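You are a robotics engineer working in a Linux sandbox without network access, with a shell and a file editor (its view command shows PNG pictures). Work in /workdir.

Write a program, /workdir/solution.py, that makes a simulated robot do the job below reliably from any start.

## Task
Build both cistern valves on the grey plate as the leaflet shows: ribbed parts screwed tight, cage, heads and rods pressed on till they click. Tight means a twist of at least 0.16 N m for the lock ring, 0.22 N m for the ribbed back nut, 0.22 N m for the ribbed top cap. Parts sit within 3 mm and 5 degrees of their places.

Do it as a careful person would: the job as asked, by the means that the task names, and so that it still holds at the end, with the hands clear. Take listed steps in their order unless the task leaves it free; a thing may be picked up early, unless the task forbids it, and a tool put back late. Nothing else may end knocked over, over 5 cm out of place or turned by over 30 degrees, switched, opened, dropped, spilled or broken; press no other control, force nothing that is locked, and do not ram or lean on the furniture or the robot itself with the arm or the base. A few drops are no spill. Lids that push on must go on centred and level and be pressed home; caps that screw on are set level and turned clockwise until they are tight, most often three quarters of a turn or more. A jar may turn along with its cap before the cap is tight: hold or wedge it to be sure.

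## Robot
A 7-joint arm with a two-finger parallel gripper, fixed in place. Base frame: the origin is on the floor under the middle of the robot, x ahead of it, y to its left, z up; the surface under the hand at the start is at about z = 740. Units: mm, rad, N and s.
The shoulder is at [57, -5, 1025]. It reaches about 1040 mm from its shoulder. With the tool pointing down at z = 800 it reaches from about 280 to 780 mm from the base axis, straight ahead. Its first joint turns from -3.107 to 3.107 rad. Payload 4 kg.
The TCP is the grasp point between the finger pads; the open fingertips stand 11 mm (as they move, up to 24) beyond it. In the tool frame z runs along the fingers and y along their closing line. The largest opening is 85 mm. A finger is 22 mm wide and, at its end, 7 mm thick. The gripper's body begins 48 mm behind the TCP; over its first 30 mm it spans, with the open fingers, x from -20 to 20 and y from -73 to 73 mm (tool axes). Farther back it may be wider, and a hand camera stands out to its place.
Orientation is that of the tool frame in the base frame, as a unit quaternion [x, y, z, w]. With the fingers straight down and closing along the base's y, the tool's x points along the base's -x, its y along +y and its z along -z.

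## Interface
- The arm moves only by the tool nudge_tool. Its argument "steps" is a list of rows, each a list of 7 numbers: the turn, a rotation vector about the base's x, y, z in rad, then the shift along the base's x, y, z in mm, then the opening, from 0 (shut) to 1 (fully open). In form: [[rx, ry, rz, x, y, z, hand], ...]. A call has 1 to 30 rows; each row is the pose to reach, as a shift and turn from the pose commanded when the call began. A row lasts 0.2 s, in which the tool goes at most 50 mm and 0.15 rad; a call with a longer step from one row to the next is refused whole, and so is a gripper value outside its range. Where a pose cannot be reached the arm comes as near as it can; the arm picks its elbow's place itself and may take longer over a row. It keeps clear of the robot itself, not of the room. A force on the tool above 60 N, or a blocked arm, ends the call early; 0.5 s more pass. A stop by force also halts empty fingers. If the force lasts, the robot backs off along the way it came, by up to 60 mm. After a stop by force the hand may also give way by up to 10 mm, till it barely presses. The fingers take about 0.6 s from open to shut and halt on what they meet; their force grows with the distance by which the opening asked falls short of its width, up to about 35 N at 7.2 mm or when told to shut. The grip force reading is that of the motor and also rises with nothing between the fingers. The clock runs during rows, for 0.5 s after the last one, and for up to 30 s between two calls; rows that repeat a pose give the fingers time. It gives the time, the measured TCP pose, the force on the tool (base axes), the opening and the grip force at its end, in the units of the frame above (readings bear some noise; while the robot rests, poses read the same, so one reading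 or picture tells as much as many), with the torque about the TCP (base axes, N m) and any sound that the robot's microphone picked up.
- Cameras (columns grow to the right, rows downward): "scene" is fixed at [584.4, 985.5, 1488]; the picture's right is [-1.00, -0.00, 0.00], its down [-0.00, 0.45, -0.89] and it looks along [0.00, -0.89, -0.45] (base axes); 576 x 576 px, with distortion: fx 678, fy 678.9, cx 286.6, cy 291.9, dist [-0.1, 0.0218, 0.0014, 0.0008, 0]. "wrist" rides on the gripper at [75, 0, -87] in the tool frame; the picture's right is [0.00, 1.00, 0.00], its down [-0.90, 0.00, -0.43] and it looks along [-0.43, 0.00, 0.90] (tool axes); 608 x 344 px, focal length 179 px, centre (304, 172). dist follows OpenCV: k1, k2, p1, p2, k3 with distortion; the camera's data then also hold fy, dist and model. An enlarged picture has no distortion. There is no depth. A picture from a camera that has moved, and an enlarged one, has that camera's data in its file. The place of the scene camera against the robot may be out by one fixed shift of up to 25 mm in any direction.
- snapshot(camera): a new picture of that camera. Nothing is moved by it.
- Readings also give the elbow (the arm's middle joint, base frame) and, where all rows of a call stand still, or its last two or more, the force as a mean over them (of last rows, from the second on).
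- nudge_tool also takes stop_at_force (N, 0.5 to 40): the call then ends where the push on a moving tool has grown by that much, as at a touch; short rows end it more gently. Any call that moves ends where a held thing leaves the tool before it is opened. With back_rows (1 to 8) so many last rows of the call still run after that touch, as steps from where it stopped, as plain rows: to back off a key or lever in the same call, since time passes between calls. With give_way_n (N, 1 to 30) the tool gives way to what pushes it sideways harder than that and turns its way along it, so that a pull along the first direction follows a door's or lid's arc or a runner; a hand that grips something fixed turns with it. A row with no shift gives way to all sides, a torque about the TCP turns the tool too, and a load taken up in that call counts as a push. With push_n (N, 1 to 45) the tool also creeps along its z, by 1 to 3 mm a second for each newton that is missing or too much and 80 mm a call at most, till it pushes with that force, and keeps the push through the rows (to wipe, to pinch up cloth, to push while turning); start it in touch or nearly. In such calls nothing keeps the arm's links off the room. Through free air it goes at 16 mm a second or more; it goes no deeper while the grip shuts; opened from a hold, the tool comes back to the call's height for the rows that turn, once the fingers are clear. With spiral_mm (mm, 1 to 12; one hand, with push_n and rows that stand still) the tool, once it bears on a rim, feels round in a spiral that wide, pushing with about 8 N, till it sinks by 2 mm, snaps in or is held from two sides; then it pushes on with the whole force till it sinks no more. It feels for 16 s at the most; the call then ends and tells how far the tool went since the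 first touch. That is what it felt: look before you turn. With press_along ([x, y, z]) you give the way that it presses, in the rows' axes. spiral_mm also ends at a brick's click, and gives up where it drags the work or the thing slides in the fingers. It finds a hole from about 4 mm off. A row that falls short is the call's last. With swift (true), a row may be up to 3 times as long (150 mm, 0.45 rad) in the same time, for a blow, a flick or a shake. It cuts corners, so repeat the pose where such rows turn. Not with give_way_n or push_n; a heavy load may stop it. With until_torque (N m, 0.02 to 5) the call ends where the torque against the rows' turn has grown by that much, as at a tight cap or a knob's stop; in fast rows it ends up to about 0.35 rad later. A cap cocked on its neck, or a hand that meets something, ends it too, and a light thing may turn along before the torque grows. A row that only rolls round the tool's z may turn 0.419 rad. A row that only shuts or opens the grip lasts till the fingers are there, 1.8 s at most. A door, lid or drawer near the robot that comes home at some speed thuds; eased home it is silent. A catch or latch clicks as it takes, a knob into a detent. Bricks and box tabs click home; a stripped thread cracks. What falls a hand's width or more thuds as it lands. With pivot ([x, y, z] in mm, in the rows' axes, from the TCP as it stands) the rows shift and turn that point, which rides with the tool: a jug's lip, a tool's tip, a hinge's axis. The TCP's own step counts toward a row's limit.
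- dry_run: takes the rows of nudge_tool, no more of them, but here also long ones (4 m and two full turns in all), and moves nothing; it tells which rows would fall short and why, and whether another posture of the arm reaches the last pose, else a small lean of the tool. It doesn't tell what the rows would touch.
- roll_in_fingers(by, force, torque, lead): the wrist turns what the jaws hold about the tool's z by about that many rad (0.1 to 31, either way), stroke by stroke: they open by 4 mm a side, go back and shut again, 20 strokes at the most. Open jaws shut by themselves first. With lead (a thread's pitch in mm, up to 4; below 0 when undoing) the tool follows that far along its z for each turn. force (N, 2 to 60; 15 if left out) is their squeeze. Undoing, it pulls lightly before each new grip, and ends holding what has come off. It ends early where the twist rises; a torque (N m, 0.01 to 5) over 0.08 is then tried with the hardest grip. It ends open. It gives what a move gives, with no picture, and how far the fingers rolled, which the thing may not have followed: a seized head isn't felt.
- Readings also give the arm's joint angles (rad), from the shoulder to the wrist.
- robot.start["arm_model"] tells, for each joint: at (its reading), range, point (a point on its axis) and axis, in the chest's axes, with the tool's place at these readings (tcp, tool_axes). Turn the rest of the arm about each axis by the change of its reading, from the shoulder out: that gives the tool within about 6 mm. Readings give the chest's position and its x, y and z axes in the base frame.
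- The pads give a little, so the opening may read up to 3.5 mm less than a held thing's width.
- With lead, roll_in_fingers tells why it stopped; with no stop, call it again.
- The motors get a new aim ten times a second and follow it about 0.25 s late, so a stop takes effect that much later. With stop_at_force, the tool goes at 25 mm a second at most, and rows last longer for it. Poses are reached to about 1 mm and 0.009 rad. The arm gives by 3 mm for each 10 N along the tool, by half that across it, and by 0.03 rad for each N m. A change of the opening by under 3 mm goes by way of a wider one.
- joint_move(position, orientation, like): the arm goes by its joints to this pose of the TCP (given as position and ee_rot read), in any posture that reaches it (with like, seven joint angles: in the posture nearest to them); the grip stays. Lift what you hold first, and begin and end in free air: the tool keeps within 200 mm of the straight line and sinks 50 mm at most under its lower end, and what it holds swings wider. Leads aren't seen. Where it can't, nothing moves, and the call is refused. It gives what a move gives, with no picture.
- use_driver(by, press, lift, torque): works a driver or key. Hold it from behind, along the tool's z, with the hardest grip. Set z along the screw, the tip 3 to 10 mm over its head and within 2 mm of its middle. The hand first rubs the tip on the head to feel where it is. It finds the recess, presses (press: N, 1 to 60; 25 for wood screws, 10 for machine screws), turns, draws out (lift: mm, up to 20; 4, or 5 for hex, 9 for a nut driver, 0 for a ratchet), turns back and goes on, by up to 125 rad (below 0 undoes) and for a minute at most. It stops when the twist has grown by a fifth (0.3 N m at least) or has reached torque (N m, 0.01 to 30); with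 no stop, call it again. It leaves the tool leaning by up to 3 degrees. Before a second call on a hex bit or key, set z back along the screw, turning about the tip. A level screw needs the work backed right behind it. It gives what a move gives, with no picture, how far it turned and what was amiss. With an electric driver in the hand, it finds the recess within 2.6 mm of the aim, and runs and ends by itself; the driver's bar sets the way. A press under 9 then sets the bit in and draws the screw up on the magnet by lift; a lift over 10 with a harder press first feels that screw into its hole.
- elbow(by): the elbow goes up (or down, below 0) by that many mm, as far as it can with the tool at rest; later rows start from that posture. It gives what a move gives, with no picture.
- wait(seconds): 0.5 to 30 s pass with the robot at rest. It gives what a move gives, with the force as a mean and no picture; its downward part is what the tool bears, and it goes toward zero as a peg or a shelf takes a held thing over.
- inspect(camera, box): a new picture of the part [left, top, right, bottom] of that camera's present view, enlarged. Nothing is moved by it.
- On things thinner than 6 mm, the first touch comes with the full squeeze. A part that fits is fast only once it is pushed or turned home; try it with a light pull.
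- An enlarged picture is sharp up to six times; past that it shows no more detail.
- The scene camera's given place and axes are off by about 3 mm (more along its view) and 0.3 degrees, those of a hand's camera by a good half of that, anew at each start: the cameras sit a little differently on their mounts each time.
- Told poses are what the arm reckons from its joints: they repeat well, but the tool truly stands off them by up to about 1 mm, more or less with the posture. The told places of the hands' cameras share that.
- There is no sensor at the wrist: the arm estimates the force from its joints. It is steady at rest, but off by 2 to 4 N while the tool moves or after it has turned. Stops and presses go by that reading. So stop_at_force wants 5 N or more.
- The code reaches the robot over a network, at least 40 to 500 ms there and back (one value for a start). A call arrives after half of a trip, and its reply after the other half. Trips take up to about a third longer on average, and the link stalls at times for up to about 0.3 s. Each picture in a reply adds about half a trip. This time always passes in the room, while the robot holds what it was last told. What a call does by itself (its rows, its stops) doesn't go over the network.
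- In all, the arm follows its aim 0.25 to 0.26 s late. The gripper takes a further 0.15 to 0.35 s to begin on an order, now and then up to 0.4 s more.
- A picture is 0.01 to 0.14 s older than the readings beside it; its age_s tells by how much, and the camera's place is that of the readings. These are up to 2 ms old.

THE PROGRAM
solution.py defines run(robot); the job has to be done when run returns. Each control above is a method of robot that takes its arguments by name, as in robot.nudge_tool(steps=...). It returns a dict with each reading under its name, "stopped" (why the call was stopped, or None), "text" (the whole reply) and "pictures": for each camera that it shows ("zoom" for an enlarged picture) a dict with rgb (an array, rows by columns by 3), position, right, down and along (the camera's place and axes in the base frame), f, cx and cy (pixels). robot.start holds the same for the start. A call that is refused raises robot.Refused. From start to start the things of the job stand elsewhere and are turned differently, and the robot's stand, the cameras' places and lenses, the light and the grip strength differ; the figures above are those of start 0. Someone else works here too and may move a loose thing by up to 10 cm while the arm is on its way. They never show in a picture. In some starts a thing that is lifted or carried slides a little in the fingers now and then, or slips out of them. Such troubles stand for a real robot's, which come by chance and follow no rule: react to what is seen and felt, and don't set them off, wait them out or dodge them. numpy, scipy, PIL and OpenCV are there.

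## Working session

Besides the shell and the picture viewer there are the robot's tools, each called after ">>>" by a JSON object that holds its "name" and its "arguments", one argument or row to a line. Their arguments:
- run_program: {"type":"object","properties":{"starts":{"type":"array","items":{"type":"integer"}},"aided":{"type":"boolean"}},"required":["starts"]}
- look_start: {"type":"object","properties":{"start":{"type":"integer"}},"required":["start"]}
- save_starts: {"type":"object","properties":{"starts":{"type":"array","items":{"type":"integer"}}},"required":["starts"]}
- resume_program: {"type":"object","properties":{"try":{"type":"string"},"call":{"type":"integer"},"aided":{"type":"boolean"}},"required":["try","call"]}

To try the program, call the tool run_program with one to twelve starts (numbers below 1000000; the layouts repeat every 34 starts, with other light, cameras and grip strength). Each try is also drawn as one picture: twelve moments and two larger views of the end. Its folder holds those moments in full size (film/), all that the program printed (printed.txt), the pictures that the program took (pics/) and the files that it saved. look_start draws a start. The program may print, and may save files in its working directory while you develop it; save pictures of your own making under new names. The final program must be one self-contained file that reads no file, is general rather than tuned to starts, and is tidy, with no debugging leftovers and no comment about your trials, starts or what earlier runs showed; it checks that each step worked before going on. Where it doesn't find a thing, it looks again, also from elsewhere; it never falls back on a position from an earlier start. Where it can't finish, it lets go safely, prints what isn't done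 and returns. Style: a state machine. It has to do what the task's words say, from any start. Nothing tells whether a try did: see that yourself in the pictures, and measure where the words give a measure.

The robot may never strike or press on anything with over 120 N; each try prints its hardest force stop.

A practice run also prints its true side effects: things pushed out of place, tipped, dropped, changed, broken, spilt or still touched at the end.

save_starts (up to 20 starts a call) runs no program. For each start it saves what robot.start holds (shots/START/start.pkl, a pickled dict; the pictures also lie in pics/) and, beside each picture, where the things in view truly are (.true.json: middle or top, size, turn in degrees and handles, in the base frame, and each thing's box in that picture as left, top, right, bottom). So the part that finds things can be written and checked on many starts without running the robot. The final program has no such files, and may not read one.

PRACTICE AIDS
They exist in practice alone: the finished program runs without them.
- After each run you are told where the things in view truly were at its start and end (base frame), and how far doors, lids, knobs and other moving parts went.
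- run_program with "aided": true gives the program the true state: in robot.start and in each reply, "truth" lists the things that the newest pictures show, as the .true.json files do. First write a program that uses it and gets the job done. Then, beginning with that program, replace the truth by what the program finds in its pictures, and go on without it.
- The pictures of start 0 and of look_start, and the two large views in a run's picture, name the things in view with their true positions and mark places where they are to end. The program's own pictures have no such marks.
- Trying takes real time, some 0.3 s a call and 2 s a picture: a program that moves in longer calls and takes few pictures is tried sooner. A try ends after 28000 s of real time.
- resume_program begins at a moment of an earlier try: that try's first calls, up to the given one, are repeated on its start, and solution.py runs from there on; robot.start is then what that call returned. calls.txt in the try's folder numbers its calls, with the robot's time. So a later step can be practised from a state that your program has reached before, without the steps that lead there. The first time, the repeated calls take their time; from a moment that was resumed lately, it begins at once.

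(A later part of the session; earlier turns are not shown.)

```bash
cd /workdir && cat src/2_vision.py
```

```text
# ---------------------------------------------------------------- pictures

TABLE_COLOUR = np.array([0.331, 0.42, 0.368], np.float32)
HUES = {"red": (0, 14), "orange": (26, 10), "yellow": (48, 11), "green": (138, 20), "blue": (218, 20)}


def ramp(x, zero, one):
    return np.clip((x - zero) / (one - zero), 0, 1)


def table_colour(rgb):
    """The table's colour in a wide picture, where it is the greenest large area."""
    pixels = cv2.blur(rgb, (5, 5))[::3, ::3].reshape(-1, 3).astype(np.float32)
    pixels = pixels[pixels.min(1) > 30]
    tint = np.log(pixels[:, 1:2] / pixels[:, [0, 2]])
    chosen = tint.sum(1) > np.percentile(tint.sum(1), 88)
    for _ in range(4):
        chosen = np.linalg.norm(tint - np.median(tint[chosen], 0), axis=1) < 0.08
    return np.median(pixels[chosen], 0)


class View:
    """A picture of the wrist camera, with the hand's state as it was taken."""

    def __init__(self, picture, tool, opening, table, mount):
        self.rgb, self.f = picture["rgb"], picture["f"]
        self.centre = np.array([picture["cx"], picture["cy"]]) - 0.5
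        self.size = np.array(self.rgb.shape[1::-1])
        axes = np.column_stack([picture[key] for key in ("right", "down", "along")])
        self.told = Pose(np.array(picture["position"], float), turn(turn_vector(axes)))
        self.tool, self.opening, self.table = tool, opening, table
        self.screens, self.earlier = [], self.rgb
        self.remount(mount)

    def remount(self, mount):
        """Corrects the told camera by the mount's error: a shift and a turn in its own axes."""
        self.camera = self.told @ Pose(mount[:3], turn(mount[3:]))
        self.eye = self.camera.p

    def project(self, points):
        v = (points - self.eye) @ self.camera.R
        return v[..., :2] / np.maximum(v[..., 2:], 1) * self.f + self.centre

    def ray(self, pixel):
        return unit(self.camera.R @ np.r_[(pixel - self.centre) / self.f, 1])

    def sample(self, image, points):
        pixels = self.project(points).astype(np.float32)
        values = cv2.remap(image, pixels.reshape(len(points), -1, 2), None, cv2.INTER_LINEAR)
        return values.reshape(points.shape[:-1])

    def scale(self, point):
        """Pixels to the mm at that point."""
        return self.f / max((point - self.eye) @ self.camera.R[:, 2], 20)

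    @cached_property
    def open(self):
        """1 where the hand doesn't block the view."""
        mask = np.ones(self.size[::-1], np.float32)
        for box in hand_boxes(self.opening)[:9]:
            corners = np.stack(np.meshgrid(*(box + [[-0.7], [0.7]]).T), -1).reshape(-1, 3)
            pixels = np.clip(self.project(self.tool.apply(corners)), -2e4, 2e4)
            cv2.fillConvexPoly(mask, cv2.convexHull(pixels.astype(np.int32)), 0)
        return mask

    @cached_property
    def colours(self):
        """For each colour, how much each pixel has it, from 0 to 1."""
        rgb = cv2.GaussianBlur(self.rgb.astype(np.float32) + 1, (0, 0), 0.8) * (TABLE_COLOUR / self.table)
        hue, saturation, value = cv2.split(cv2.cvtColor(rgb, cv2.COLOR_RGB2HSV))
        red, green, blue = cv2.split(np.log(rgb))
        greenish = ramp(green - 0.6 * red - 0.4 * blue, 0.07, 0.12) * ramp(abs(hue - 140), 70, 55)
        table = greenish * ramp(saturation, 0.5, 0.4) * self.open
        value = value / (np.median(value[table > 0.5]) if table.mean() > 0.05 else TABLE_COLOUR[1])
        plain = (1 - greenish) * ramp(saturation, 0.35, 0.25)
        vivid = ramp(saturation, 0.36, 0.5) * ramp(value, 0.2, 0.35)
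        colours = {name: vivid * ramp(abs((hue - mid + 180) % 360 - 180), half + 4, half - 1)
                   for name, (mid, half) in HUES.items()}
        colours["wood"] = ramp(abs(hue - 30), 16, 12) * ramp(saturation, 0.25, 0.35)
        colours["orange"] *= ramp(saturation, 0.55, 0.72)
        colours["table"] = table * ramp(value, 0.15, 0.25)
        colours["black"] = plain * ramp(value, 1.15, 0.6)
        colours["white"] = plain * ramp(value, 0.55, 1.15)
        colours["steel"] = plain * ramp(value, 0.4, 0.65)
        colours["grey"] = np.maximum(colours["steel"], colours["green"] + colours["orange"])
        return {name: mask * self.open for name, mask in colours.items()}

    @cached_property
    def gradient(self):
        image = cv2.GaussianBlur(np.sqrt(self.rgb.astype(np.float32) + 8), (0, 0), 0.9)
        gx, gy = cv2.Scharr(image, -1, 1, 0) / 32, cv2.Scharr(image, -1, 0, 1) / 32
        grain = float(np.median(np.linalg.norm(gx, axis=2))) + 0.01
        return gx / grain, gy / grain

    def shows(self, points, shape):
        """Which of the shape's points neither the hand nor one of the other shapes hides."""
        shown = self.sample(self.open, points) > 0.99
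        for screen, pose in self.screens:
            if screen is not shape:
                shown[shown] = ~screen.hides(pose.inverse().apply(points[shown]), pose.inverse().apply(self.eye))
        return shown

    def probe(self, shape, pose, reach):
        """Looks across the shape's edges for edges in the picture, that many mm either way.

        Gives the points, the pixels that each moves across its edge per mm of shift,
        and the offsets and strengths of what was found.
        """
        scale = self.scale(pose.apply(shape.middle))
        points, tangents = shape.edges(pose.inverse().apply(self.eye), max(1.0, 2.5 / scale))
        points, tangents = pose.apply(points), tangents @ pose.R.T
        shown = self.shows(points, shape)
        if shown.sum() < 12:
            return None
        points, tangents = points[shown], tangents[shown]
        pixels = self.project(points)
        along = unit(self.project(points + 0.1 * tangents) - pixels)
        across = np.c_[-along[:, 1], along[:, 0]]
        span = int(reach * scale) + 3
        steps = np.arange(-span, span + 1)
        lines = (pixels[:, None] + across[:, None] * steps[:, None]).astype(np.float32)
        gx, gy, free = (cv2.remap(g, lines, None, cv2.INTER_LINEAR) for g in (*self.gradient, self.open))
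        normal, skew = (np.linalg.norm(gx * d[:, :1, None] + gy * d[:, 1:, None], axis=2)
                        for d in (across, along))
        a, b, c = normal[:, :-2], normal[:, 1:-1], normal[:, 2:]
        peaks = np.maximum(b - 2 * skew[:, 1:-1] - 1, 0) * ((b > a) & (b >= c)) * free[:, 1:-1]
        offsets = steps[1:-1] + np.clip((a - c) / np.minimum(2 * (a + c - 2 * b), -1e-6), -0.5, 0.5)
        slope = np.stack([((self.project(points + 0.01 * e) - pixels) * across).sum(1) * 100
                          for e in np.eye(3)], 1)
        return points, slope, offsets, peaks / (peaks + 3)

    def silhouette(self, shape, pose):
        mask = np.zeros(self.size[::-1], np.uint8)
        for facet in np.clip(16 * self.project(pose.apply(shape.facets)), -3e5, 3e5).astype(np.int32):
            cv2.fillConvexPoly(mask, facet, 1, cv2.LINE_8, 4)
        return mask

    def blank(self, shapes):
        """Leaves these known shapes out of the picture from now on."""
        known = np.max([self.silhouette(*placed) for placed in shapes], 0)
        rest = 1 - cv2.dilate(known, np.ones((5, 5), np.uint8))
        self.colours = {name: mask * rest for name, mask in self.colours.items()}
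        self.open = self.open * rest

    @cached_property
    def change(self):
        """How much each pixel differs from the earlier picture from the same place, from 0 to 1."""
        now, then = (np.log(cv2.GaussianBlur(rgb.astype(np.float32), (0, 0), 1) + 12)
                     for rgb in (self.rgb, self.earlier))
        then += np.median(now - then, (0, 1))
        near = np.ones((5, 5), np.uint8)
        return ramp(np.maximum(now - cv2.dilate(then, near), cv2.erode(then, near) - now).max(2), 0.08, 0.2)


# ---------------------------------------------------------------- fitting shapes

def settle(probes, blurs, stiffness, rest=0.0):
    """The change of parameters that lays the probed edges on those of the pictures.

    A probe is (pixels per parameter, offsets, strengths, pixels per mm). Edges attract
    over each of the blurs (mm) in turn; the stiffness draws the parameters to rest.
    """
    x = np.zeros(len(stiffness))
    for blur in np.repeat(blurs, 4):
        matrix, vector = np.diag(stiffness), stiffness * rest
        for slope, offsets, strengths, scale in probes:
            miss = (offsets - (slope @ x)[:, None]) / max(blur * scale, 0.8)
            weights = strengths * np.exp(-0.5 * miss ** 2)
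            matrix = matrix + (slope.T * weights.sum(1)) @ slope
            vector = vector + slope.T @ (weights * offsets).sum(1)
        x = np.linalg.solve(matrix, vector)
    return x


SLIDE = np.eye(6)[:2]
SHIFT = np.eye(6)[:3]
SPIN = np.eye(6)[[0, 1, 5]]
FREE = np.eye(6)


def fit_shape(views, shape, pose, freedom=SLIDE, reaches=(5, 2.5, 1)):
    """Moves the pose onto the pictures' edges; freedom lists the allowed shifts and turns."""
    for reach in reaches:
        middle, probes = pose.apply(shape.middle), []
        for view in views:
            if found := view.probe(shape, pose, reach):
                points, slope, offsets, strengths = found
                slope = np.c_[slope, np.cross(points - middle, slope) / shape.extent] @ freedom.T
                probes.append((slope, offsets, strengths, view.scale(middle)))
        step = settle(probes, [reach / 2, reach / 4], np.full(len(freedom), 0.5)) @ freedom
        pose = pose.turned(step[3:] / shape.extent, middle).shifted(step[:3])
    return pose


def edge_support(view, shape, pose, blur=0.3):
    """The share of the shape's edges that the picture bears out. Near ones count most."""
    found = view.probe(shape, pose, 2 * blur)
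    if found is None:
        return 0.0
    _, slope, offsets, strengths = found
    miss = offsets / max(blur * view.scale(pose.p), 1.0)
    return float(np.average((strengths * np.exp(-0.5 * miss ** 2)).max(1), weights=(slope ** 2).sum(1)))


def colour_support(view, part, pose):
    """The share of the part's visible skin that has its colour in the picture."""
    shape = part.shape
    points, corners = shape.facets[:, [0, 3]].mean(1), view.project(pose.apply(shape.facets))
    a, b = corners[:, 2] - corners[:, 0], corners[:, 3] - corners[:, 1]
    shown = view.shows(pose.apply(points), shape) & ~shape.hides(points, pose.inverse().apply(view.eye))
    areas = abs(a[:, 0] * b[:, 1] - a[:, 1] * b[:, 0]) * shown
    return areas @ view.sample(view.colours[part.colour], pose.apply(points)) / (areas.sum() + 1)


def likeness(views, part, pose):
    """How well the pictures show that part there, by colour and by edges: 0 to about 1."""
    scores = []
    for view in views:
        if view.shows(pose.apply(part.shape.points), part.shape).mean() < 0.6:
            continue
        inside = view.silhouette(part.shape, pose)
        band = 2 * int(3 * view.scale(pose.p) + 1) + 1
        around = cv2.dilate(inside, np.ones((band, band), np.uint8)) - inside
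        colour = view.colours[part.colour]
        within, outside = (cv2.mean(colour, m)[0] / (cv2.mean(view.open, m)[0] + 1e-3)
                           for m in (inside, around))
        match = max(min(within / part.coloured, 1) - 0.7 * outside, 0)
        scores.append(np.sqrt(match * edge_support(view, part.shape, pose)))
    return float(np.sum(scores) / (len(scores) + 0.1))


# ---------------------------------------------------------------- the table from above

class Plan:
    """A grid over the reachable part of the table, filled in from several views."""
    CELL = 3.0

    def __init__(self, views):
        self.views = views
        x, y = np.meshgrid(np.arange(-330, 1200, self.CELL), np.arange(-1140, 1140, self.CELL))
        self.points = np.stack([x, y, TABLE + 0 * x], -1)
        bare = np.max([view.sample(view.colours["table"], self.points) for view in views], 0) > 0.6
        labels, _ = ndimage.label(ndimage.binary_opening(bare, iterations=2))
        sizes = np.bincount(labels.ravel(), minlength=2)
        bare = (labels > 0) & (sizes[labels] > 0.1 * sizes[1:].max())
        top = np.zeros(x.shape, np.uint8)
        if bare.any():
            cv2.fillConvexPoly(top, cv2.convexHull(cv2.findNonZero(bare.astype(np.uint8))), 1)
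        left, low, width, depth = cv2.boundingRect(top)
        window = np.s_[max(low - 8, 0):low + depth + 8, max(left - 8, 0):left + width + 8]
        self.points, self.bare, self.top = self.points[window], bare[window], top[window] > 0

    def depth(self, mask):
        """How far inside the mask each cell lies; below 0 outside."""
        inside, outside = (cv2.distanceTransform(m.astype(np.uint8), cv2.DIST_L2, 5) for m in (mask, ~mask))
        return np.clip(inside - outside, -300, 300) * self.CELL

    def lookup(self, grid, points):
        cells = np.round((points[..., :2] - self.points[0, 0, :2]) / self.CELL).astype(int)
        return grid[np.clip(cells[..., 1], 0, grid.shape[0] - 1), np.clip(cells[..., 0], 0, grid.shape[1] - 1)]

    def share(self, colour, height, new=False):
        """The share of the views that show this colour at this height, or that newly show it."""
        total, count = 0, 0.15
        for view in self.views:
            pixels = view.project(self.points + height * UP).astype(np.float32)
            layer = view.colours[colour] * (view.change if new else 1)
            total = total + cv2.remap(layer, pixels, None, cv2.INTER_LINEAR)
            count = count + cv2.remap(view.open, pixels, None, cv2.INTER_LINEAR)
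        return total / count

    def spots(self, part, allowed, count):
        """The places whose colour best suits the part standing there."""
        corners, tall = part.shape.corners, part.shape.height > 30
        reach = np.hypot(*np.mgrid[-16:17, -16:17]) * self.CELL
        bore = 0 if tall else corners[:, 0].min()
        score = 0
        for height in np.linspace(0.25, 0.95, 2 + tall) * part.shape.height:
            off = abs(corners[:, 1] - height)
            radius = corners[off <= off.min() + 3, 0].max()
            body = (reach <= radius) & (reach >= bore)
            halo = (reach > radius + 4) & (reach < radius + 14) | (reach < bore - 4)
            kernel = body / body.sum() - 0.9 * halo / halo.sum()
            score = score + cv2.filter2D(self.share(part.colour, height) ** 2, -1, kernel)
        return self.peaks(score * allowed, count)

    def peaks(self, score, count):
        peaks = np.argwhere((score == ndimage.maximum_filter(score, 11)) & (score > 0.02))
        peaks = peaks[np.argsort(-score[tuple(peaks.T)])][:count]
        return self.points[tuple(peaks.T)]

    def candidates(self, part, allowed):
        """(likeness, pose) for the places where the part may stand."""
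        for spot in self.spots(part, allowed, 4 if part.colour in HUES else 10):
            pose = fit_shape(self.views, part.shape, Pose(spot), reaches=(9, 4))
            pose = face_sockets(self.views, part, pose)
            yield likeness(self.views, part, pose), pose

    def patches(self, part, floor, likely, count):
        """The middles of the largest patches of the part's colour, however it may lie. New ones count most."""
        height = floor[..., None] + min(part.shape.radius, part.shape.height / 2)
        score = self.share(part.colour, height, True) ** 2 + 0.25 * likely * self.share(part.colour, height) ** 2
        score = 4 * ndimage.gaussian_filter(score, 0.7 * part.shape.extent / self.CELL)
        spots = self.peaks(score * (np.linalg.norm((self.points - SHOULDER)[..., :2], axis=-1) < REACH), count)
        return spots + self.lookup(height, spots) * UP

    def plate(self):
        """The plate's pose, with its x from the flush valve to the fill valve."""
        covered = (self.top & ~self.bare) * self.share("steel", 8).astype(np.float32)
        cells = np.dstack(np.meshgrid(*[np.arange(-46, 47) * self.CELL] * 2))
        best, found = 0.45, None
        for angle in np.arange(0, np.pi, 0.035):
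            out = (abs(cells @ turn(angle * UP)[:2, :2]) - PLATE_HALF).max(2)
            body, halo = out < 0, (out > 3) & (out < 15)
            score = (cv2.filter2D(covered, -1, body / body.sum())
                     * cv2.filter2D(self.bare.astype(np.float32), -1, halo / halo.sum()))
            if score.max() > best:
                best, found = score.max(), (self.points.reshape(-1, 3)[score.argmax()], angle)
        if found is None:
            return None
        middle, angle = found
        seat, ends = Part("seat", "white", SEAT, "flush"), []
        for way in (angle, angle + np.pi):
            pose = fit_shape(self.views, SEAT, Pose(middle - VALVE_SPACING / 2 * heading(way)), reaches=(12, 8, 4))
            ends.append((likeness(self.views, seat, pose), way))
        return Pose(middle, turn(max(ends)[1] * UP))

    def rack(self):
        """The wooden rack as a block, if it is in view."""
        wood = ndimage.binary_opening((self.share("wood", RACK_HEIGHT) > 0.55) & self.top, np.ones((5, 5)))
        labels, count = ndimage.label(wood)
        if count:
            largest = labels == 1 + np.bincount(labels.ravel())[1:].argmax()
            (x, y), (length, width), angle = cv2.minAreaRect(self.points[largest][:, :2].astype(np.float32))
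            if length * width > 3000:
                return block((x, y), RACK_HEIGHT, 2, (length / 2, width / 2), np.radians(angle))
        return None


def face_sockets(views, part, pose):
    """Turns the rod head about its axis so that its x points to the orange socket."""
    if part.name != "rod head":
        return pose
    angles = np.arange(0, 2 * np.pi, 0.05)
    spread = np.array([5.5 * heading(a) + z * UP for a in np.arange(8) * np.pi / 4 for z in (30, 35)])
    ways = SOCKET_OFFSET * np.array([heading(a) for a in angles])[:, None]
    score = sum(view.sample(view.colours[colour], pose.apply(side * ways + spread)).sum(1)
                for view in views for colour, side in (("orange", 1), ("green", -1)))
    score = ndimage.gaussian_filter1d(score, 2, mode="wrap")
    return Pose(pose.p, pose.R @ turn(angles[score.argmax()] * UP))


def tumbled_pose(views, part, spot):
    """(likeness, pose) of a part that lies near the spot in any attitude."""
    shape = part.shape
    skin = shape.facets[::3]
    skin = np.vstack([skin[:, 0], skin.mean(1)]) - shape.middle
    shifts = np.stack(np.meshgrid(*[np.arange(-21, 22, 3.0)] * 2, [0, PLATE_HEIGHT, RACK_HEIGHT]), -1).reshape(-1, 3)
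    guesses = []
    for lean in np.linspace(0, np.pi, 9):
        ring = []
        for way in np.linspace(0, 2 * np.pi, 1 + int(23 * np.sin(lean)), endpoint=False):
            R = attitude(way, lean)
            points = skin @ R.T
            middles = at_height(spot, -points[:, 2].min()) + shifts
            scores = sum(view.sample(view.colours[part.colour], middles[:, None] + points).mean(1) for view in views)
            ring.append((scores.max(), Pose(middles[scores.argmax()] - R @ shape.middle, R)))
        guesses += sorted(ring, key=lambda guess: -guess[0])[:2]
    fits = []
    for _, pose in guesses:
        pose = fit_shape(views, shape, face_sockets(views, part, pose), FREE, (8, 5, 3, 1.5))
        fits.append((likeness(views, part, pose), pose))
    return max(fits, key=lambda fit: fit[0])


def held_pose(view, part, guess):
    """The pose of a held part, which may have slid or, if it is tall, swung between the pads."""
    shape, freedom = part.shape, FREE[[0, 1, 2, 5]] if part.name == "rod head" else SHIFT
    if shape.height > 49:
        freedom = np.vstack([freedom, np.r_[0, 0, 0, view.tool.R[:, 1]]])
    fits = []
    for drop in np.arange(-5, 26, 2.5):
        pose = fit_shape([view], shape, guess.shifted(-drop * UP), SLIDE, (4, 2))
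        pose = fit_shape([view], shape, pose, freedom, (3, 2, 1, 1))
        trust = 0.88 + 0.12 * np.exp(-np.linalg.norm(pose.p - guess.p) / 4)
        fits.append((trust * edge_support(view, shape, pose), pose))
    return max(fits, key=lambda fit: fit[0])[1]


def seated_pose(views, part, place):
    """(support, pose) of a part on its guide, at its place or hanging above it."""
    support, pose = 0.0, place
    for lift in np.arange(0, 22, 3):
        fit = fit_shape(views, part.shape, face_sockets(views, part, place.shifted(lift * UP)), SHIFT, (3, 2, 1))
        score = np.mean([edge_support(view, part.shape, fit) * colour_support(view, part, fit) for view in views])
        if score > support and fit.p[2] > place.p[2] - 2.5 and apart(fit.p, place.p) < 4:
            support, pose = score, fit
    if pose.p[2] < place.p[2] + 2.5:
        pose = fit_shape(views, part.shape, pose.shifted((place.p - pose.p) * UP), SPIN, (2, 1))
        pose.p[2] = place.p[2]
    return support, pose


def calibrate(sightings, places):
    """Finds the camera mount's error and the true places of the fixed shapes together.

    A sighting is (view, shape, index into places).
    """
    mount, places = np.zeros(6), np.array(places)
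    stiffness = np.r_[[8.0] * 3, [4e6] * 3, [0.1] * (2 * len(places))]
    for reach in (8, 6, 4, 3, 2, 1, 1):
        probes = []
        for view, shape, index in sightings:
            view.remount(mount)
            if found := view.probe(shape, Pose(places[index]), reach):
                points, slope, offsets, strengths = found
                full = np.zeros((len(points), len(stiffness)))
                full[:, :3] = -slope @ view.camera.R
                full[:, 3:6] = -np.cross(points - view.eye, slope) @ view.camera.R
                full[:, 6 + 2 * index:8 + 2 * index] = slope[:, :2]
                probes.append((full, offsets, strengths, view.scale(places[index] + shape.middle)))
        step = settle(probes, [reach / 2, reach / 4], stiffness, np.r_[-mount, np.zeros(2 * len(places))])
        mount += step[:6]
        places[:, :2] += step[6:].reshape(-1, 2)
    return mount, places
```

```bash
cd /workdir && cat src/3_arm.py src/4_bench.py
```

```text
# ---------------------------------------------------------------- the arm

UPPER_ARM, FOREARM, HAND_LENGTH = 420.8, 314.3, 309.5


class Trouble(Exception):
    """The job can't go on."""


class Hindered(Trouble):
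    """The arm could not get to a pose."""


def posture(pose):
    """The joint angles that reach the pose with the elbow up."""
    wrist = pose.p - HAND_LENGTH * pose.R[:, 2] - SHOULDER
    bend = np.arccos(np.clip((wrist @ wrist - UPPER_ARM ** 2 - FOREARM ** 2) / (2 * UPPER_ARM * FOREARM), -1, 1))
    lean = (np.arctan2(np.hypot(*wrist[:2]), wrist[2])
            - np.arctan2(FOREARM * np.sin(bend), UPPER_ARM + FOREARM * np.cos(bend)))
    m = tool_axes(azimuth_of(wrist), np.pi - lean - bend).T @ pose.R
    return np.array([azimuth_of(wrist), lean, 0.0, bend, -np.arctan2(-m[1, 2], -m[0, 2]),
                     np.arccos(np.clip(m[2, 2], -1, 1)), -np.arctan2(-m[2, 1], m[2, 0])])


def tool_at(joints):
    pose = Pose(SHOULDER)
    signs = (1, 1, -1, 1, -1, 1, -1)
    lengths = (0, UPPER_ARM, 0, FOREARM, 0, HAND_LENGTH, 0)
    for i, (angle, sign, length) in enumerate(zip(joints, signs, lengths)):
        R = pose.R @ turn(sign * angle * (ACROSS if i % 2 else UP))
        pose = Pose(pose.p + length * R[:, 2], R)
    return Pose(pose.p, pose.R @ turn(np.pi * UP))


def strain(pose):
    """0 for a pose that is easy to reach, rising toward the joints' ends; inf beyond them."""
    q = posture(pose)
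    room = np.array([q[3] - 0.25, 2.45 - q[3], 2.3 - abs(q[4]), q[5] - 0.1, 1.97 - q[5], 2.9 - abs(q[6])])
    return np.inf if room.min() < 0 else float((np.maximum(1 - room / 0.4, 0) ** 2).sum())


def between(a, b, share):
    return Pose(a.p + share * (b.p - a.p), turn(share * turn_vector(b.R @ a.R.T)) @ a.R)


def line(a, b, step, swing=0.13):
    """The poses on the way from a to b, at most that many mm and rad apart."""
    rows = int(max(np.linalg.norm(b.p - a.p) / step, np.linalg.norm(turn_vector(b.R @ a.R.T)) / swing)) + 1
    return [between(a, b, (i + 1) / rows) for i in range(rows)]


def within_reach(pose):
    """The pose, moved toward the robot or away from it as far as is needed to reach it."""
    for _ in range(120):
        azimuth, _, _, bend = posture(pose)[:4]
        if 0.25 < bend < 2.46:
            break
        pose = pose.shifted(np.copysign(2, bend - 1) * heading(azimuth))
    return pose


def way_down(pose):
    """The way to drive the arm so that it pushes straight down, since it spreads under load."""
    lean, out = posture(pose)[1], heading(bearing(pose.p))
    shoulder = SHOULDER - pose.p
    levers = np.array([shoulder, shoulder + UPPER_ARM * (np.sin(lean) * out + np.cos(lean) * UP)])
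    level, upright = levers @ out, levers @ UP
    return unit(out * (level @ upright) / (level @ level) - UP)


class Arm:
    """The robot's calls, in terms of poses. Keeps the commanded pose as its aim."""

    def __init__(self, robot):
        self.robot = robot
        self.mount = np.zeros(6)
        self.clicks = 0
        self.table = table_colour(robot.snapshot(camera="wrist")["pictures"]["wrist"]["rgb"])
        self.wait(0.5)
        self.aim, self.order = self.pose, min(self.opening, FULL_OPENING)

    def listen(self, reply):
        """Counts the joints that have snapped home and not popped open again."""
        sounds = str(reply.get("heard"))
        self.clicks += sounds.count("snap") - sounds.count("pop")
        return reply

    def read(self, reply):
        self.listen(reply)
        self.stopped = reply["stopped"] or ""
        self.pose = Pose(np.array(reply["position"], float), Rotation.from_quat(reply["ee_rot"]).as_matrix())
        self.joints = np.array(reply["joint angles"], float)
        self.opening = reply["grip_width"]
        self.twist = reply["ft_torque"][2]

    def wait(self, seconds):
        self.read(self.robot.wait(seconds=seconds))

    def mean_twist(self):
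        readings = [self.twist]
        for _ in range(3):
            self.wait(0.5)
            readings.append(self.twist)
        return float(np.mean(readings))

    def jump(self, pose, splits=2):
        """Goes by the joints, which also puts the elbow back up. Too wide a swing is made in stages."""
        try:
            self.read(self.robot.joint_move(position=pose.p.tolist(), like=posture(pose).tolist(),
                                            orientation=Rotation.from_matrix(pose.R).as_quat().tolist()))
        except self.robot.Refused as refusal:
            if not splits:
                raise Hindered("the arm finds no way") from refusal
            halfway = tool_at((posture(self.aim) + posture(pose)) / 2)
            return self.jump(halfway, splits - 1) and self.jump(pose, splits - 1)
        self.aim = self.pose if self.stopped else pose
        return not self.stopped

    def follow(self, poses, **options):
        """One row for each pose. False if the arm was stopped on the way."""
        for first in range(0, len(poses), 30):
            batch = poses[first:first + 30]
            rows = [[*turn_vector(pose.R @ self.aim.R.T).tolist(), *(pose.p - self.aim.p).tolist(),
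                     float(self.order / FULL_OPENING)] for pose in batch]
            self.read(self.robot.nudge_tool(steps=rows, **options))
            if "row's line" in self.stopped:
                way = [pose for a, b in zip([self.aim] + batch, batch) for pose in line(a, b, 0.3)]
                self.aim = min(way, key=lambda pose: np.linalg.norm(pose.p - self.pose.p))
            else:
                self.aim = self.pose if self.stopped else batch[-1]
            if self.stopped:
                return False
        return True

    def move(self, pose, step=25.0, **options):
        """Goes straight to the pose, by that many mm a row."""
        return self.follow(line(self.aim, pose, step) + [pose], **options)

    def rise(self, by, step=15.0, **options):
        return self.move(self.aim.shifted(by * UP), step, **options)

    def swing(self, angle, about, step, drop=0.0, **options):
        """Turns about the upright through that point, by that many rad a row, and sinks by the drop."""
        shares = np.linspace(0, 1, int(abs(angle) / step) + 2)[1:]
        poses = [self.aim.turned(share * angle * UP, about).shifted(-share * drop * UP) for share in shares]
        return self.follow(poses + poses[-1:], **options)

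    def grip(self, opening, rows=1):
        """Sets the opening, over more than one row to do it gently."""
        openings = np.linspace(self.order, min(opening, FULL_OPENING), rows + 1)[1:]
        self.order = float(openings[-1])
        self.read(self.robot.nudge_tool(steps=[[0.0] * 6 + [float(o / FULL_OPENING)] for o in openings]))
        if self.stopped:
            self.aim = self.pose

    def push(self, poses, force, way):
        """Follows the poses while it keeps up a push. The aim leaves out the creep that this takes."""
        return self.follow(poses, push_n=force, press_along=way.tolist())

    def ease(self, poses, way):
        """Lets a push die away along the poses, and puts the aim right."""
        self.push(poses, 1, way)
        self.aim = self.aim.shifted((self.pose.p - self.aim.p) @ way * way)

    def picture(self, box):
        reply = self.listen(self.robot.inspect(camera="wrist", box=[int(v) for v in box]))
        return View(reply["pictures"]["zoom"], self.pose, self.opening, self.table, self.mount)

    def look_at(self, points, margin):
        """An enlarged picture that takes in the points and a margin round them."""
        v = (self.pose @ CAMERA).inverse().apply(points.reshape(-1, 3))
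        depth = np.maximum(v[:, 2:], 20)
        low, high = ((v[:, :2] - margin) / depth).min(0), ((v[:, :2] + margin) / depth).max(0)
        half = PICTURE / 2 * np.clip((FOCAL * (high - low) / PICTURE).max(), 1 / 5, 1)
        centre = np.clip(PICTURE / 2 + FOCAL * (low + high) / 2, half, PICTURE - half)
        return self.picture([*(centre - half), *(centre + half)])


# ---------------------------------------------------------------- the bench

TURNS = np.arange(-20, 21) * 0.14


class Bench:
    """What is known of the things on the table, and the holds that they leave room for."""

    def __init__(self):
        self.parts = valve_set()
        self.plan = self.plate = self.rack = self.leaflets = self.free = None
        self.axis = {}
        self.missed = []        # tool poses that have failed

    def __getitem__(self, name):
        return next(part for part in self.parts if part.name == name)

    @property
    def loose(self):
        return [part for part in self.parts if not part.fitted]

    def take_in(self, plan):
        """Finds the plate, the rack and the leaflets on the plan."""
        self.plan, self.plate = plan, plan.plate()
        if self.plate is None:
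            return False
        for valve, side in (("flush", -1), ("fill", 1)):
            self.axis[valve] = self.plate.apply(side * VALVE_SPACING / 2 * heading(0))
        self.rack = plan.rack()
        fixed = gaps(self.furniture(), plan.points)[0].min(-1)
        covered = plan.top & ~plan.bare & (fixed > 12)
        leaflets = covered & (plan.depth(plan.depth(covered) > 42) > -75)
        self.leaflets = -plan.depth(leaflets)
        self.free = (plan.depth(covered) < 42) & (plan.depth(plan.top) > -6)
        return True

    def furniture(self):
        plate = block(self.plate.p, PLATE_HEIGHT, 1, PLATE_HALF, azimuth_of(self.plate.R[:, 0]))
        return [plate] + [self.rack] * (self.rack is not None)

    def floor(self, points):
        """The height over the table of what things would lie on there."""
        return ((gaps(self.furniture(), points)[0] < 3) * (np.array(self.furniture())[:, 2] - TABLE)).max(-1)

    def find_standing(self, plan):
        """Gives each loose part the best of the places that no better match has taken."""
        allowed = self.plan.lookup(self.free, plan.points) & (self.floor(plan.points) == 0)
        offers = [(score, part, pose) for part in self.loose for score, pose in plan.candidates(part, allowed)]
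        offers += [(likeness(plan.views, part, part.pose) + 0.1, part, part.pose) for part in self.loose if part.pose]
        found = {}
        for score, part, pose in sorted(offers, key=lambda offer: -offer[0]):
            taken = any(apart(pose.p, other_pose.p) < part.shape.radius + other.shape.radius - 4
                        for other, other_pose in found.items())
            if score > 0.3 and part not in found and not taken:
                found[part] = pose
                log("found", part.name, pose.p, score, err(part, pose))
        for part in self.loose:
            part.pose = found.get(part)

    def suspects(self, plan, part):
        """The spots at which the part may be, the likeliest first."""
        floor = self.floor(plan.points)
        likely = self.plan.lookup(self.free & (self.leaflets > 0), plan.points) & ((floor == 0) | (part.colour in HUES))
        spots = [part.middle] if part.pose else []
        for spot in plan.patches(part, floor, likely, 4):
            if all(apart(spot, other) > part.shape.extent for other in spots):
                spots.append(spot)
        return spots

    def shapes(self, without=()):
        shapes = [(SEAT, Pose(self.axis["flush"])), (STEM, Pose(self.axis["fill"]))]
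        return shapes + [(part.shape, part.pose) for part in self.parts if part.pose and part not in without]

    def blocks(self, without=()):
        return np.array(self.furniture() + [b for placed in self.shapes(without) for b in shape_blocks(*placed)])

    def room(self, points, blocks):
        """The least distance from the points to the leaflets and to each block near them."""
        middle = (points.min(0) + points.max(0)) / 2
        near = gaps(blocks, middle)[0] < np.hypot(*np.ptp(points, axis=0)[:2]) / 2 + 20
        near &= blocks[:, 2] > points[:, 2].min() - 20
        height = points[:, 2] - TABLE
        leaflets = np.maximum(self.plan.lookup(self.leaflets, points) + 0.2 * np.minimum(height, 150),
                              height - LEAFLET_HEIGHT).min()
        if not near.any():
            return np.array([leaflets])
        beside, above = gaps(blocks[near], points[points[:, 2] <= blocks[near, 2].max() + 20])
        return np.r_[leaflets, np.maximum(beside, above).min(0)]

    def crowding(self, pose, opening, blocks):
        """A cost for how near the hand comes to things, or to a pose that has failed: inf if it would touch."""
        hand = hand_points(round(opening))
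        points = pose.apply(hand)
        if (points[:, 2] + 0.06 * np.minimum(hand[:, 2], 0)).min() < TABLE + 0.7:
            return np.inf
        room = self.room(points, blocks)
        doubt = sum(15 * np.exp(2.5 * (np.trace(pose.R.T @ miss.R) - 3))
                    for miss in self.missed if apart(pose.p, miss.p) < 30)
        return np.inf if room.min() < 0.7 else doubt + 0.1 * (np.maximum(14 - room, 0) ** 2).sum()

    def clear_over(self, pose):
        """The pose, raised till the open hand is well clear of everything, and within reach."""
        blocks, hand = self.blocks(), hand_points(round(FULL_OPENING))
        while self.room(within_reach(pose).apply(hand), blocks).min() < 18:
            pose = pose.shifted(10 * UP)
        return within_reach(pose)

    def place_of(self, part):
        """Where the part belongs. Its x points from the flush valve to the fill valve."""
        foot = self.axis[part.valve]
        if part.guide:
            side = {"orange": 1, "green": -1}.get(part.colour, 0)
            foot = self[part.guide].pose.apply(side * SOCKET_OFFSET * heading(0))
        return Pose(at_height(foot, part.home), self.plate.R)

    def lowest(self, part, held):
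        """How low the foot of the held part can go before its guide nears the palm."""
        points = held.inverse().apply(hand_points(round(part.width)))
        over = np.hypot(*points[:, :2].T) < part.shape.corners[:, 0].min() + 2
        palm = points[over & (points[:, 2] > part.shape.height + 15), 2].min(initial=np.inf)
        return max(part.home + part.travel, part.entry + 5 - palm)

    def placing(self, part, held):
        """(cost, pose of the part) for the best way round to set it on its guide."""
        place, blocks = self.place_of(part), self.blocks([part])
        low = Pose(at_height(place.p, self.lowest(part, held)), place.R)
        blocks = blocks[np.hypot(*(blocks[:, :2] - place.p[:2]).T) > 5]
        offers = []
        for yaw in np.arange(45) * 2 * np.pi / 45:
            pose = low.turned(yaw * UP, low.p)
            tool = pose @ held.inverse()
            high = tool.shifted(at_height(low.p, part.entry + 40) - low.p)
            cost = 4 * strain(tool) + strain(high) + 0.3 * abs(posture(high)[6])
            offers.append((cost + 8 * (part.name == "rod head" and yaw > 0), pose))
        return cheapest(offers, lambda pose: self.crowding(pose @ held.inverse(), part.width + 12, blocks))

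    def best_grasp(self, offers, width, blocks, outlook=lambda pose: 0.0):
        """The cheapest of the (cost, tool pose) offers, with the arm's ease and the hand's room counted in."""

        def opening(pose):
            return min((self.crowding(pose, width + spare, blocks) + 0.2 * (16 - spare), width + spare)
                       for spare in (16, 9, 5))

        def surcharge(pose):
            lifted = pose.shifted(max(TABLE + 160 - pose.p[2], 60) * UP)
            cost = 4 * strain(pose) + strain(lifted) + 0.3 * abs(posture(pose)[6])
            if cost < np.inf:
                cost += opening(pose)[0]
            return cost + outlook(pose) if cost < np.inf else cost

        slants = ((cost + 4 * (np.pi + 1 - pose.lean) ** 2, pose) for cost, pose in offers)
        total, best = cheapest(slants, surcharge)
        log("hold", total, best and (opening(best), np.pi - best.lean, posture(best)))
        return Grasp(best, width, opening(best)[1]) if total < np.inf else None

    def picking(self, part):
        """A grasp on the loose part from which it can be fitted or, failing that, set upright."""
        upright = part.pose.lean < 0.5
        if abs(part.pose.R[2, 2]) > 0.87:
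            ways = azimuth_of(heading(bearing(part.pose.p)) @ part.pose.R) + np.arange(45) * 2 * np.pi / 45
        else:
            ways = azimuth_of(part.pose.R[2]) + np.add.outer([0, np.pi], np.arange(-4, 5) * 0.12).ravel()
        blocks, outlooks = self.blocks([part]), {}

        def outlook(pose):
            held = pose.inverse() @ part.pose
            key = tuple(held.R[:, 0 if part.name == "rod head" else 2:].round(2).ravel())
            if key not in outlooks:
                outlooks[key] = self.placing(part, held)[0]
            return outlooks[key]

        tilts = np.arange(-3, 9) / 10 if upright else np.arange(-16, 17) / 10
        holds = [(tilt, part.pose @ hold(part.width, part.tips, way, tilt)) for tilt in tilts for way in ways]
        offers = [(3 * tilt ** 2 + 2 * (tilt != 0), pose) for tilt, pose in holds]
        if part.pose.lean < 1.9 and (grasp := self.best_grasp(offers, part.width, blocks, outlook)):
            return grasp

        width, height = part.flange or (part.width, min(part.tips + 8, (part.tips + part.shape.height) / 2))
        pinch, offers = part.pose.apply(height * UP), []
        for way in ways[::2]:
            for tilt in np.arange(-62, 63) / 20:
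                R = part.pose.R @ tool_axes(way, tilt)
                for depth in (7, 4, 2) * bool(R[2, 2] < -0.4):
                    pose = Pose(pinch - R @ [-np.clip(20 * R[2, 0], -6, 6), 0, tip_reach(width) - depth], R)
                    offers.append((30 * abs(tilt) + 14 / depth, pose))
        grasp = self.best_grasp(offers, width, blocks)
        return grasp and Grasp(grasp.pose, width, grasp.opening, fitting=False)

    def resting(self, part, held, width):
        """The grasp in which to set the held part down on bare table, as nearly upright as can be."""
        plan, blocks = self.plan, self.blocks([part])
        room = np.min([self.leaflets, plan.depth(plan.top)] + [gaps([b], plan.points)[0][..., 0] for b in blocks], 0)
        stretch = abs(np.linalg.norm((plan.points - SHOULDER)[..., :2], axis=-1) - 520)
        offers = []
        for rank, spot in enumerate(plan.peaks((np.minimum(room, 140) - 0.2 * stretch) * (room > 50), 5)):
            for azimuth in bearing(spot) + TURNS[::2]:
                level = np.arctan2(held.R[0, 2], -held.R[2, 2])
                for tilt in level - np.copysign(np.arange(0, abs(level) + 0.01, 0.05), level):
                    R = tool_axes(azimuth, tilt)
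                    points = held.apply(part.shape.points) @ R.T
                    tool = Pose(spot - np.r_[points.mean(0)[:2], points[:, 2].min()], R)
                    offers += [(40 * abs(tilt - level) + 0.5 * gap + 0.3 * rank, tool.shifted(gap * UP))
                               for gap in (0.5, 8) if abs(tilt) < 1.7]
        return self.best_grasp(offers, width, blocks)

    def gripping(self, part, width, tips):
        """A grasp on a part that sits on its valve, from straight above if there is room."""
        foot = part.pose.p
        offers = [(50 * (tilt != 0), hold(width, tips, bearing(foot) + way, tilt).shifted(foot))
                  for tilt in np.arange(-12, 13) / 10 for way in TURNS[::2]]
        if grasp := self.best_grasp(offers, width, self.blocks([part])):
            return grasp
        raise Trouble(f"there is no room to take hold of the {part.name}")

    def nut_arc(self, nut, tilt):
        """The longest clockwise sweep of azimuths round the stem that a tilted hand has room for."""
        foot, blocks = self.place_of(nut).p, self.blocks()
        blocks = blocks[np.hypot(*(blocks[:, :2] - foot[:2]).T) > 5]
        for margin in (14, 9, 4):
            arcs = [[]]
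            for azimuth in bearing(foot) - TURNS[2:-2]:
                pose = hold(nut.width, nut.tips, azimuth, tilt).shifted(foot)
                clear = (strain(pose) < 0.8 and posture(pose)[5] > 0.24 and strain(pose.shifted(30 * UP)) < np.inf
                         and self.room(pose.apply(hand_points(58)), blocks).min() > margin)
                arcs.append(arcs[-1] + [azimuth] if clear else [])
            arc = max(arcs, key=len)
            if len(arc) > 8:
                break
        spare = max(len(arc) - 17, 0) // 2
        return arc[spare:spare + 17]
```

```bash
cd /workdir && sed -n 1,330p src/5_job.py
```

```text
# ---------------------------------------------------------------- the job

WIDE_BOX = (114, 0, 494, 215)
SEEN = 0.24                     # likeness from which a part counts as seen
TOUCH = 7                       # N that count as a touch
NUT_TILT = 0.5                  # lets the stem pass between the palm and the camera
TRIES = 10
NUDGES = [(0, 0), (0, 0), (-1, 0), (1, 0), (0, 1), (0, -1), (-2.2, 0), (2.2, 0)]


class State(Enum):
    SURVEY = auto()
    CALIBRATE = auto()
    CHOOSE = auto()
    SEARCH = auto()
    APPROACH = auto()
    PICK = auto()
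    SET_DOWN = auto()
    CARRY = auto()
    LINE_UP = auto()
    INSERT = auto()
    CLICK = auto()
    RELEASE = auto()
    RECOVER = auto()
    SEARCH_GUIDE = auto()
    WIND_NUT = auto()
    RUN_DOWN = auto()
    TIGHTEN_RING = auto()
    TIGHTEN_CAP = auto()
    PRESS_AGAIN = auto()
    CHECK = auto()
    ALIGN = auto()
    PARK = auto()
    DONE = auto()


class Dropped(Exception):
    """The part has left the fingers."""


class Job:
    """The state machine: each state is the method of that name, which returns the next state."""

    def __init__(self, robot):
        self.arm, self.bench = Arm(robot), Bench()
        self.part = None        # the part that is being worked on
        self.grasp = None       # the grasp with which it is picked
        self.held = None        # its pose in the tool frame while it is held
        self.ahead = bearing(self.arm.pose.p)
        self.pictures = {}      # the first picture from each place of the sweep
        self.visits = Counter()

    def run(self, state=State.SURVEY):
        while state is not State.DONE:
            self.visits[state, self.part] += 1
            if self.tries(state) > (4 if state is State.SEARCH else TRIES):
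                raise Trouble(f"the step {state.name} keeps failing")
            enter(self, state)  #dev
            try:
                state = getattr(self, state.name.lower())()
            except Dropped:
                state = State.RECOVER
            except Hindered:
                log("HINDERED", traceback.format_exc(limit=3))
                continue

    def tries(self, state):
        return self.visits[state, self.part]

    # ------------------------------------------------------------ moving and looking

    def check_grip(self):
        if self.held and (self.arm.opening < self.grasp.width - 5 or "left the tool" in self.arm.stopped):
            self.arm.wait(0.8)
            if self.arm.opening < self.grasp.width / 3:
                raise Dropped

    def foot(self):
        """The height of the held part's foot over the table."""
        return (self.arm.pose @ self.held).p[2] - TABLE

    def travel(self, goal, opening=None):
        """Goes up, across by the joints as low as is clear, and down to the goal."""
        self.bench.missed.append(goal)
        for _ in range(3):
            arrived = self.cross(goal, opening)
            self.check_grip()
            if arrived:
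                self.bench.missed.pop()
                return
        raise Hindered("something stops the arm on its way")

    def cross(self, goal, opening):
        arm, bench = self.arm, self.bench
        sway = 50 * np.clip(abs(arm.joints[2]) - 0.3, 0, 1)     # the tool swings out as the elbow goes back up
        if not sway and opening in (None, arm.order) and len(line(arm.aim, goal, 5, 0.03)) == 1:
            return arm.move(goal)
        body, carried = hand_points(round(arm.opening)), [self.part] if self.held else []
        if self.held:
            body = np.vstack([body, self.held.apply(self.part.shape.points)])
        blocks = bench.blocks(carried)
        tallest = max([part.shape.height for part in bench.loose if part not in carried], default=0)
        lowest = TABLE + 17 + (tallest - 9) * (apart(arm.aim.p, goal.p) > 30)
        for level in np.arange(min(arm.aim.p[2], goal.p[2]), TABLE + 480, 15):
            up, down = ([within_reach(p) for p in [pose] + line(pose, pose.shifted(max(level - pose.p[2], 0) * UP), 22)]
                        for pose in (arm.aim, goal))
            a, b = posture(up[-1]), posture(down[-1])
            way = (tool_at(a + share * (b - a)).apply(body) - sway * UP for share in np.linspace(0, 1, 30))
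            if all(points[:, 2].min() > lowest and bench.room(points, blocks).min() > 17 for points in way):
                break
        if up[-1].p[2] > up[0].p[2] + 0.1 and not arm.follow(up[1:]):
            return False
        if not arm.jump(down[-1]):
            return False
        if opening not in (None, arm.order):
            arm.grip(opening)
        return down[-1].p[2] < goal.p[2] + 0.1 or arm.follow(down[-2::-1] + down[:1], stop_at_force=2 * TOUCH)

    def look(self, points, margin):
        view = self.arm.look_at(points, margin)
        view.screens = self.bench.shapes([self.part] if self.held else [])
        return view

    def look_round(self, centre, points, margin, turns):
        """Pictures of the points, with the hand over the centre and turned each of these ways."""
        views = []
        for angle in turns:
            self.travel(self.bench.clear_over(Pose(centre, tool_axes(bearing(centre) + angle))), FULL_OPENING)
            views.append(self.look(points, margin))
        return views

    def sweep(self, attempt):
        """Sweeps the camera over the table, from other places at each attempt."""
        arm, views = self.arm, []
        start = self.ahead + (0, 0.13, -0.13)[(attempt - 1) % 3]

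        def look(azimuth, reach, tilt):
            arm.jump(Pose(at_height(SHOULDER + reach * heading(azimuth), 360), tool_axes(azimuth, tilt)), 1)
            view = arm.picture(WIDE_BOX)
            view.earlier = self.pictures.setdefault((azimuth, reach), view.rgb)
            views.append(view)
            dump(view, None, None, "scan")  #dev

        if self.bench.plate:
            self.travel(within_reach(Pose(at_height(arm.aim.p, 360), tool_axes(bearing(arm.aim.p)))))
        arm.grip(FULL_OPENING)
        for way in (1, -1):
            azimuths = []
            with suppress(Hindered):
                for azimuth in start + way * np.arange(0.19, 2, 0.38):
                    look(azimuth, 560, 0.28)
                    azimuths.append(azimuth)
                    beyond = at_height(SHOULDER, 0) + np.arange(560, 800, 10)[:, None] * heading(azimuth + way * 0.42)
                    if views[-1].sample(views[-1].colours["table"], beyond).mean() < 0.15:
                        break
            for azimuth in azimuths[::-1]:
                with suppress(Hindered):
                    look(azimuth, 400, 0.03)
        return Plan(views)

    def examine(self, part, spots):
        """Looks closely at the spots till it has found the part, in whatever attitude."""
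        best, part.pose = (SEEN + 0.12, None), None
        for spot in spots:
            turns = np.copysign(2, self.arm.joints[6]) * np.array([1, 0, -1])
            with suppress(Hindered):
                views = self.look_round(spot + (part.shape.extent + 110) * UP, spot, part.shape.extent + 25, turns)
                found = tumbled_pose(views, part, spot)
                for view in views: show(view, part, found[1], "tumbled", spot, found[0], np.degrees(found[1].lean))  #dev
                best = max(best, found, key=lambda fit: fit[0])
            if best[0] > 0.5:
                break
        if (pose := best[1]) is None:
            return
        middle = pose.apply(part.shape.middle)
        if part.reversible and pose.R[:, 2] @ (2 * UP - heading(bearing(middle))) < 0:
            pose = pose.turned(np.pi * pose.R[:, 0], middle)
        if pose.lean < 0.08:
            pose = Pose(at_height(middle, self.bench.floor(middle)), turn(azimuth_of(pose.R[:, 0]) * UP))
        part.pose = pose

    def sight_loose(self, reaches):
        """Looks at the loose part from where the hand is. Gives how far it is off, or None."""
        part = self.part
        view = self.look(part.pose.apply(part.shape.points), reaches[0] + 4)
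        seen = face_sockets([view], part, fit_shape([view], part.shape, part.pose, SLIDE, reaches))
        score, off = likeness([view], part, seen), seen.p - part.pose.p
        show(view, part, seen, "loose", score, off)  #dev
        if score < SEEN:
            return None
        part.pose = seen
        return off

    def sight_seated(self):
        """(support, pose) of the part on its guide, as seen from two sides."""
        part, place = self.part, self.bench.place_of(self.part)
        now = np.clip(posture(self.arm.aim)[6], -2, 2) * (abs(self.arm.aim.R[2, 0]) < 0.3)
        above = at_height(place.p, max(part.entry, part.home + part.shape.height) + 50)
        span = np.vstack([place.apply(part.shape.points) + lift * UP for lift in (0, 20)])
        views = self.look_round(above, span, 8, [now, now - np.copysign(2, now)])
        support, pose = seated_pose(views, part, place)
        for view in views: show(view, part, pose, "check", support, pose.p - place.p)  #dev
        return support, pose

    # ------------------------------------------------------------ finding things

    def survey(self):
        plan = self.sweep(self.tries(State.SURVEY))
        if not self.bench.take_in(plan):
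            return State.SURVEY
        self.bench.find_standing(plan)
        return State.CALIBRATE

    def calibrate(self):
        """Looks at both bare posts from all sides, to find them and the camera's true place."""
        bench, sightings = self.bench, []
        for index, (valve, shape) in enumerate((("flush", SEAT), ("fill", STEM))):
            foot = bench.axis[valve]
            for angle, height in zip((-2.3, -0.8, 0.8, 2.3), (175,) * 4 if index else (180, 250) * 2):
                view, = self.look_round(at_height(foot, height), foot + shape.points, 10, [-angle if index else angle])
                sightings.append((view, shape, index))
        mount, (flush, fill) = calibrate(sightings, [bench.axis["flush"], bench.axis["fill"]])
        support = np.mean([edge_support(view, shape, Pose((flush, fill)[i])) for view, shape, i in sightings])
        log("cal", mount[:3], np.degrees(mount[3:]), flush, fill, apart(flush, fill), bench.axis, support)
        for v, s, i in sightings: dump(v, ("seat", "stem")[i], Pose((flush, fill)[i]), "cal")  #dev
        if support < 0.4 or abs(apart(flush, fill) - VALVE_SPACING) > 2:
            return State.SURVEY
        self.arm.mount, bench.axis = mount, {"flush": flush, "fill": fill}
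        bench.plate = Pose((flush + fill) / 2, turn(azimuth_of(fill - flush) * UP))
        return State.CHOOSE

    def choose(self):
        if not self.bench.loose:
            return State.PARK
        self.part = self.bench.loose[0]
        return State.APPROACH if self.part.pose else State.SEARCH

    def search(self):
        """Finds all loose parts anew, and looks closely at the wanted one and at any that has fallen over."""
        bench = self.bench
        plan = self.sweep(self.tries(State.SEARCH))
        bench.find_standing(plan)
        for part in bench.loose:
            if part is self.part or part.pose is None:
                for view in plan.views:
                    view.blank(bench.shapes([part]))
                self.examine(part, bench.suspects(plan, part)[:4 if part is self.part else 2])
        if self.part.pose is None:
            return State.SEARCH_GUIDE
        del self.visits[State.SEARCH, self.part]
        return State.APPROACH

    def search_guide(self):
        """Looks whether the missing part has landed on its guide."""
        support, pose = self.sight_seated()
        if support < (0.2 if self.tries(State.SEARCH) else 0.28):
            return State.SEARCH
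        self.part.pose, self.part.fitted = pose, True
        return State.CHECK

    # ------------------------------------------------------------ fetching a part

    def approach(self):
        self.grasp = self.bench.picking(self.part)
        if self.grasp is None:
            return State.SEARCH
        self.travel(self.over(self.grasp.pose, 45), self.grasp.opening)
        off = self.sight_loose((8, 4, 2, 1))
        if off is None:
            return State.SEARCH
        self.grasp.pose = self.grasp.pose.shifted(off)
        return State.PICK if np.linalg.norm(off) < 5 else State.APPROACH

    def over(self, tool, gap):
        """The tool's pose raised till its fingertips are that far above the part."""
        top = self.part.pose.apply(self.part.shape.points)[:, 2].max()
        return tool.shifted((top + gap - tool.apply(hand_points(round(self.part.width)))[:, 2].min()) * UP)

    def pick(self):
        arm, part, grasp = self.arm, self.part, self.grasp
        arrived = arm.move(grasp.pose, 5, stop_at_force=TOUCH + 1)
        off = self.sight_loose((4, 2, 1))
        if off is None or np.linalg.norm(off) > 3:
            return State.APPROACH
        if not arrived and arm.pose.p[2] > grasp.pose.p[2] + 2:
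            self.bench.missed.append(grasp.pose)
            return State.APPROACH
        arm.grip(0)
        if not -5 < arm.opening - grasp.width < 3:
            self.bench.missed.append(grasp.pose)
            arm.grip(grasp.opening)
            return State.SEARCH
        self.held = arm.pose.inverse() @ part.pose
        self.held.p[1] = 0
        peek(self, "gripped")  #dev
        arm.rise(25, 10)
        self.check_grip()
        return State.CARRY if grasp.fitting else State.SET_DOWN

    def set_down(self):
        """Stands the part on a free spot of the table, to take it again with a better grasp."""
        arm, part = self.arm, self.part
        rest = self.bench.resting(part, self.held, self.grasp.width) or self.grasp
        self.travel(rest.pose.shifted(15 * UP))
        arm.move(rest.pose, 3, stop_at_force=TOUCH)
        self.check_grip()
        spot, self.held = (arm.pose @ self.held).apply(part.shape.middle), None
        arm.grip(rest.opening)
        arm.wait(1.5)
        self.bench.missed.clear()
        self.examine(part, [spot])
        return State.CHOOSE

    def carry(self):
        place = self.bench.placing(self.part, self.held)[1]
        if place is None:
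            return State.SET_DOWN
        self.travel(Pose(at_height(place.p, self.part.entry + 20), place.R) @ self.held.inverse())
        del self.visits[State.LINE_UP, self.part], self.visits[State.INSERT, self.part]
        return State.LINE_UP

    def line_up(self):
        """Sees how the part sits in the fingers, and brings it upright just over its guide."""
        arm, part = self.arm, self.part
        guess = arm.pose @ self.held
        view = self.look(guess.apply(part.shape.points), 12)
        seen = held_pose(view, part, guess)
        show(view, part, seen, "held", likeness([view], part, seen), (seen.p - guess.p) @ arm.pose.R)  #dev
        self.held = arm.pose.inverse() @ seen
        axes = (arm.aim @ self.held).R
```

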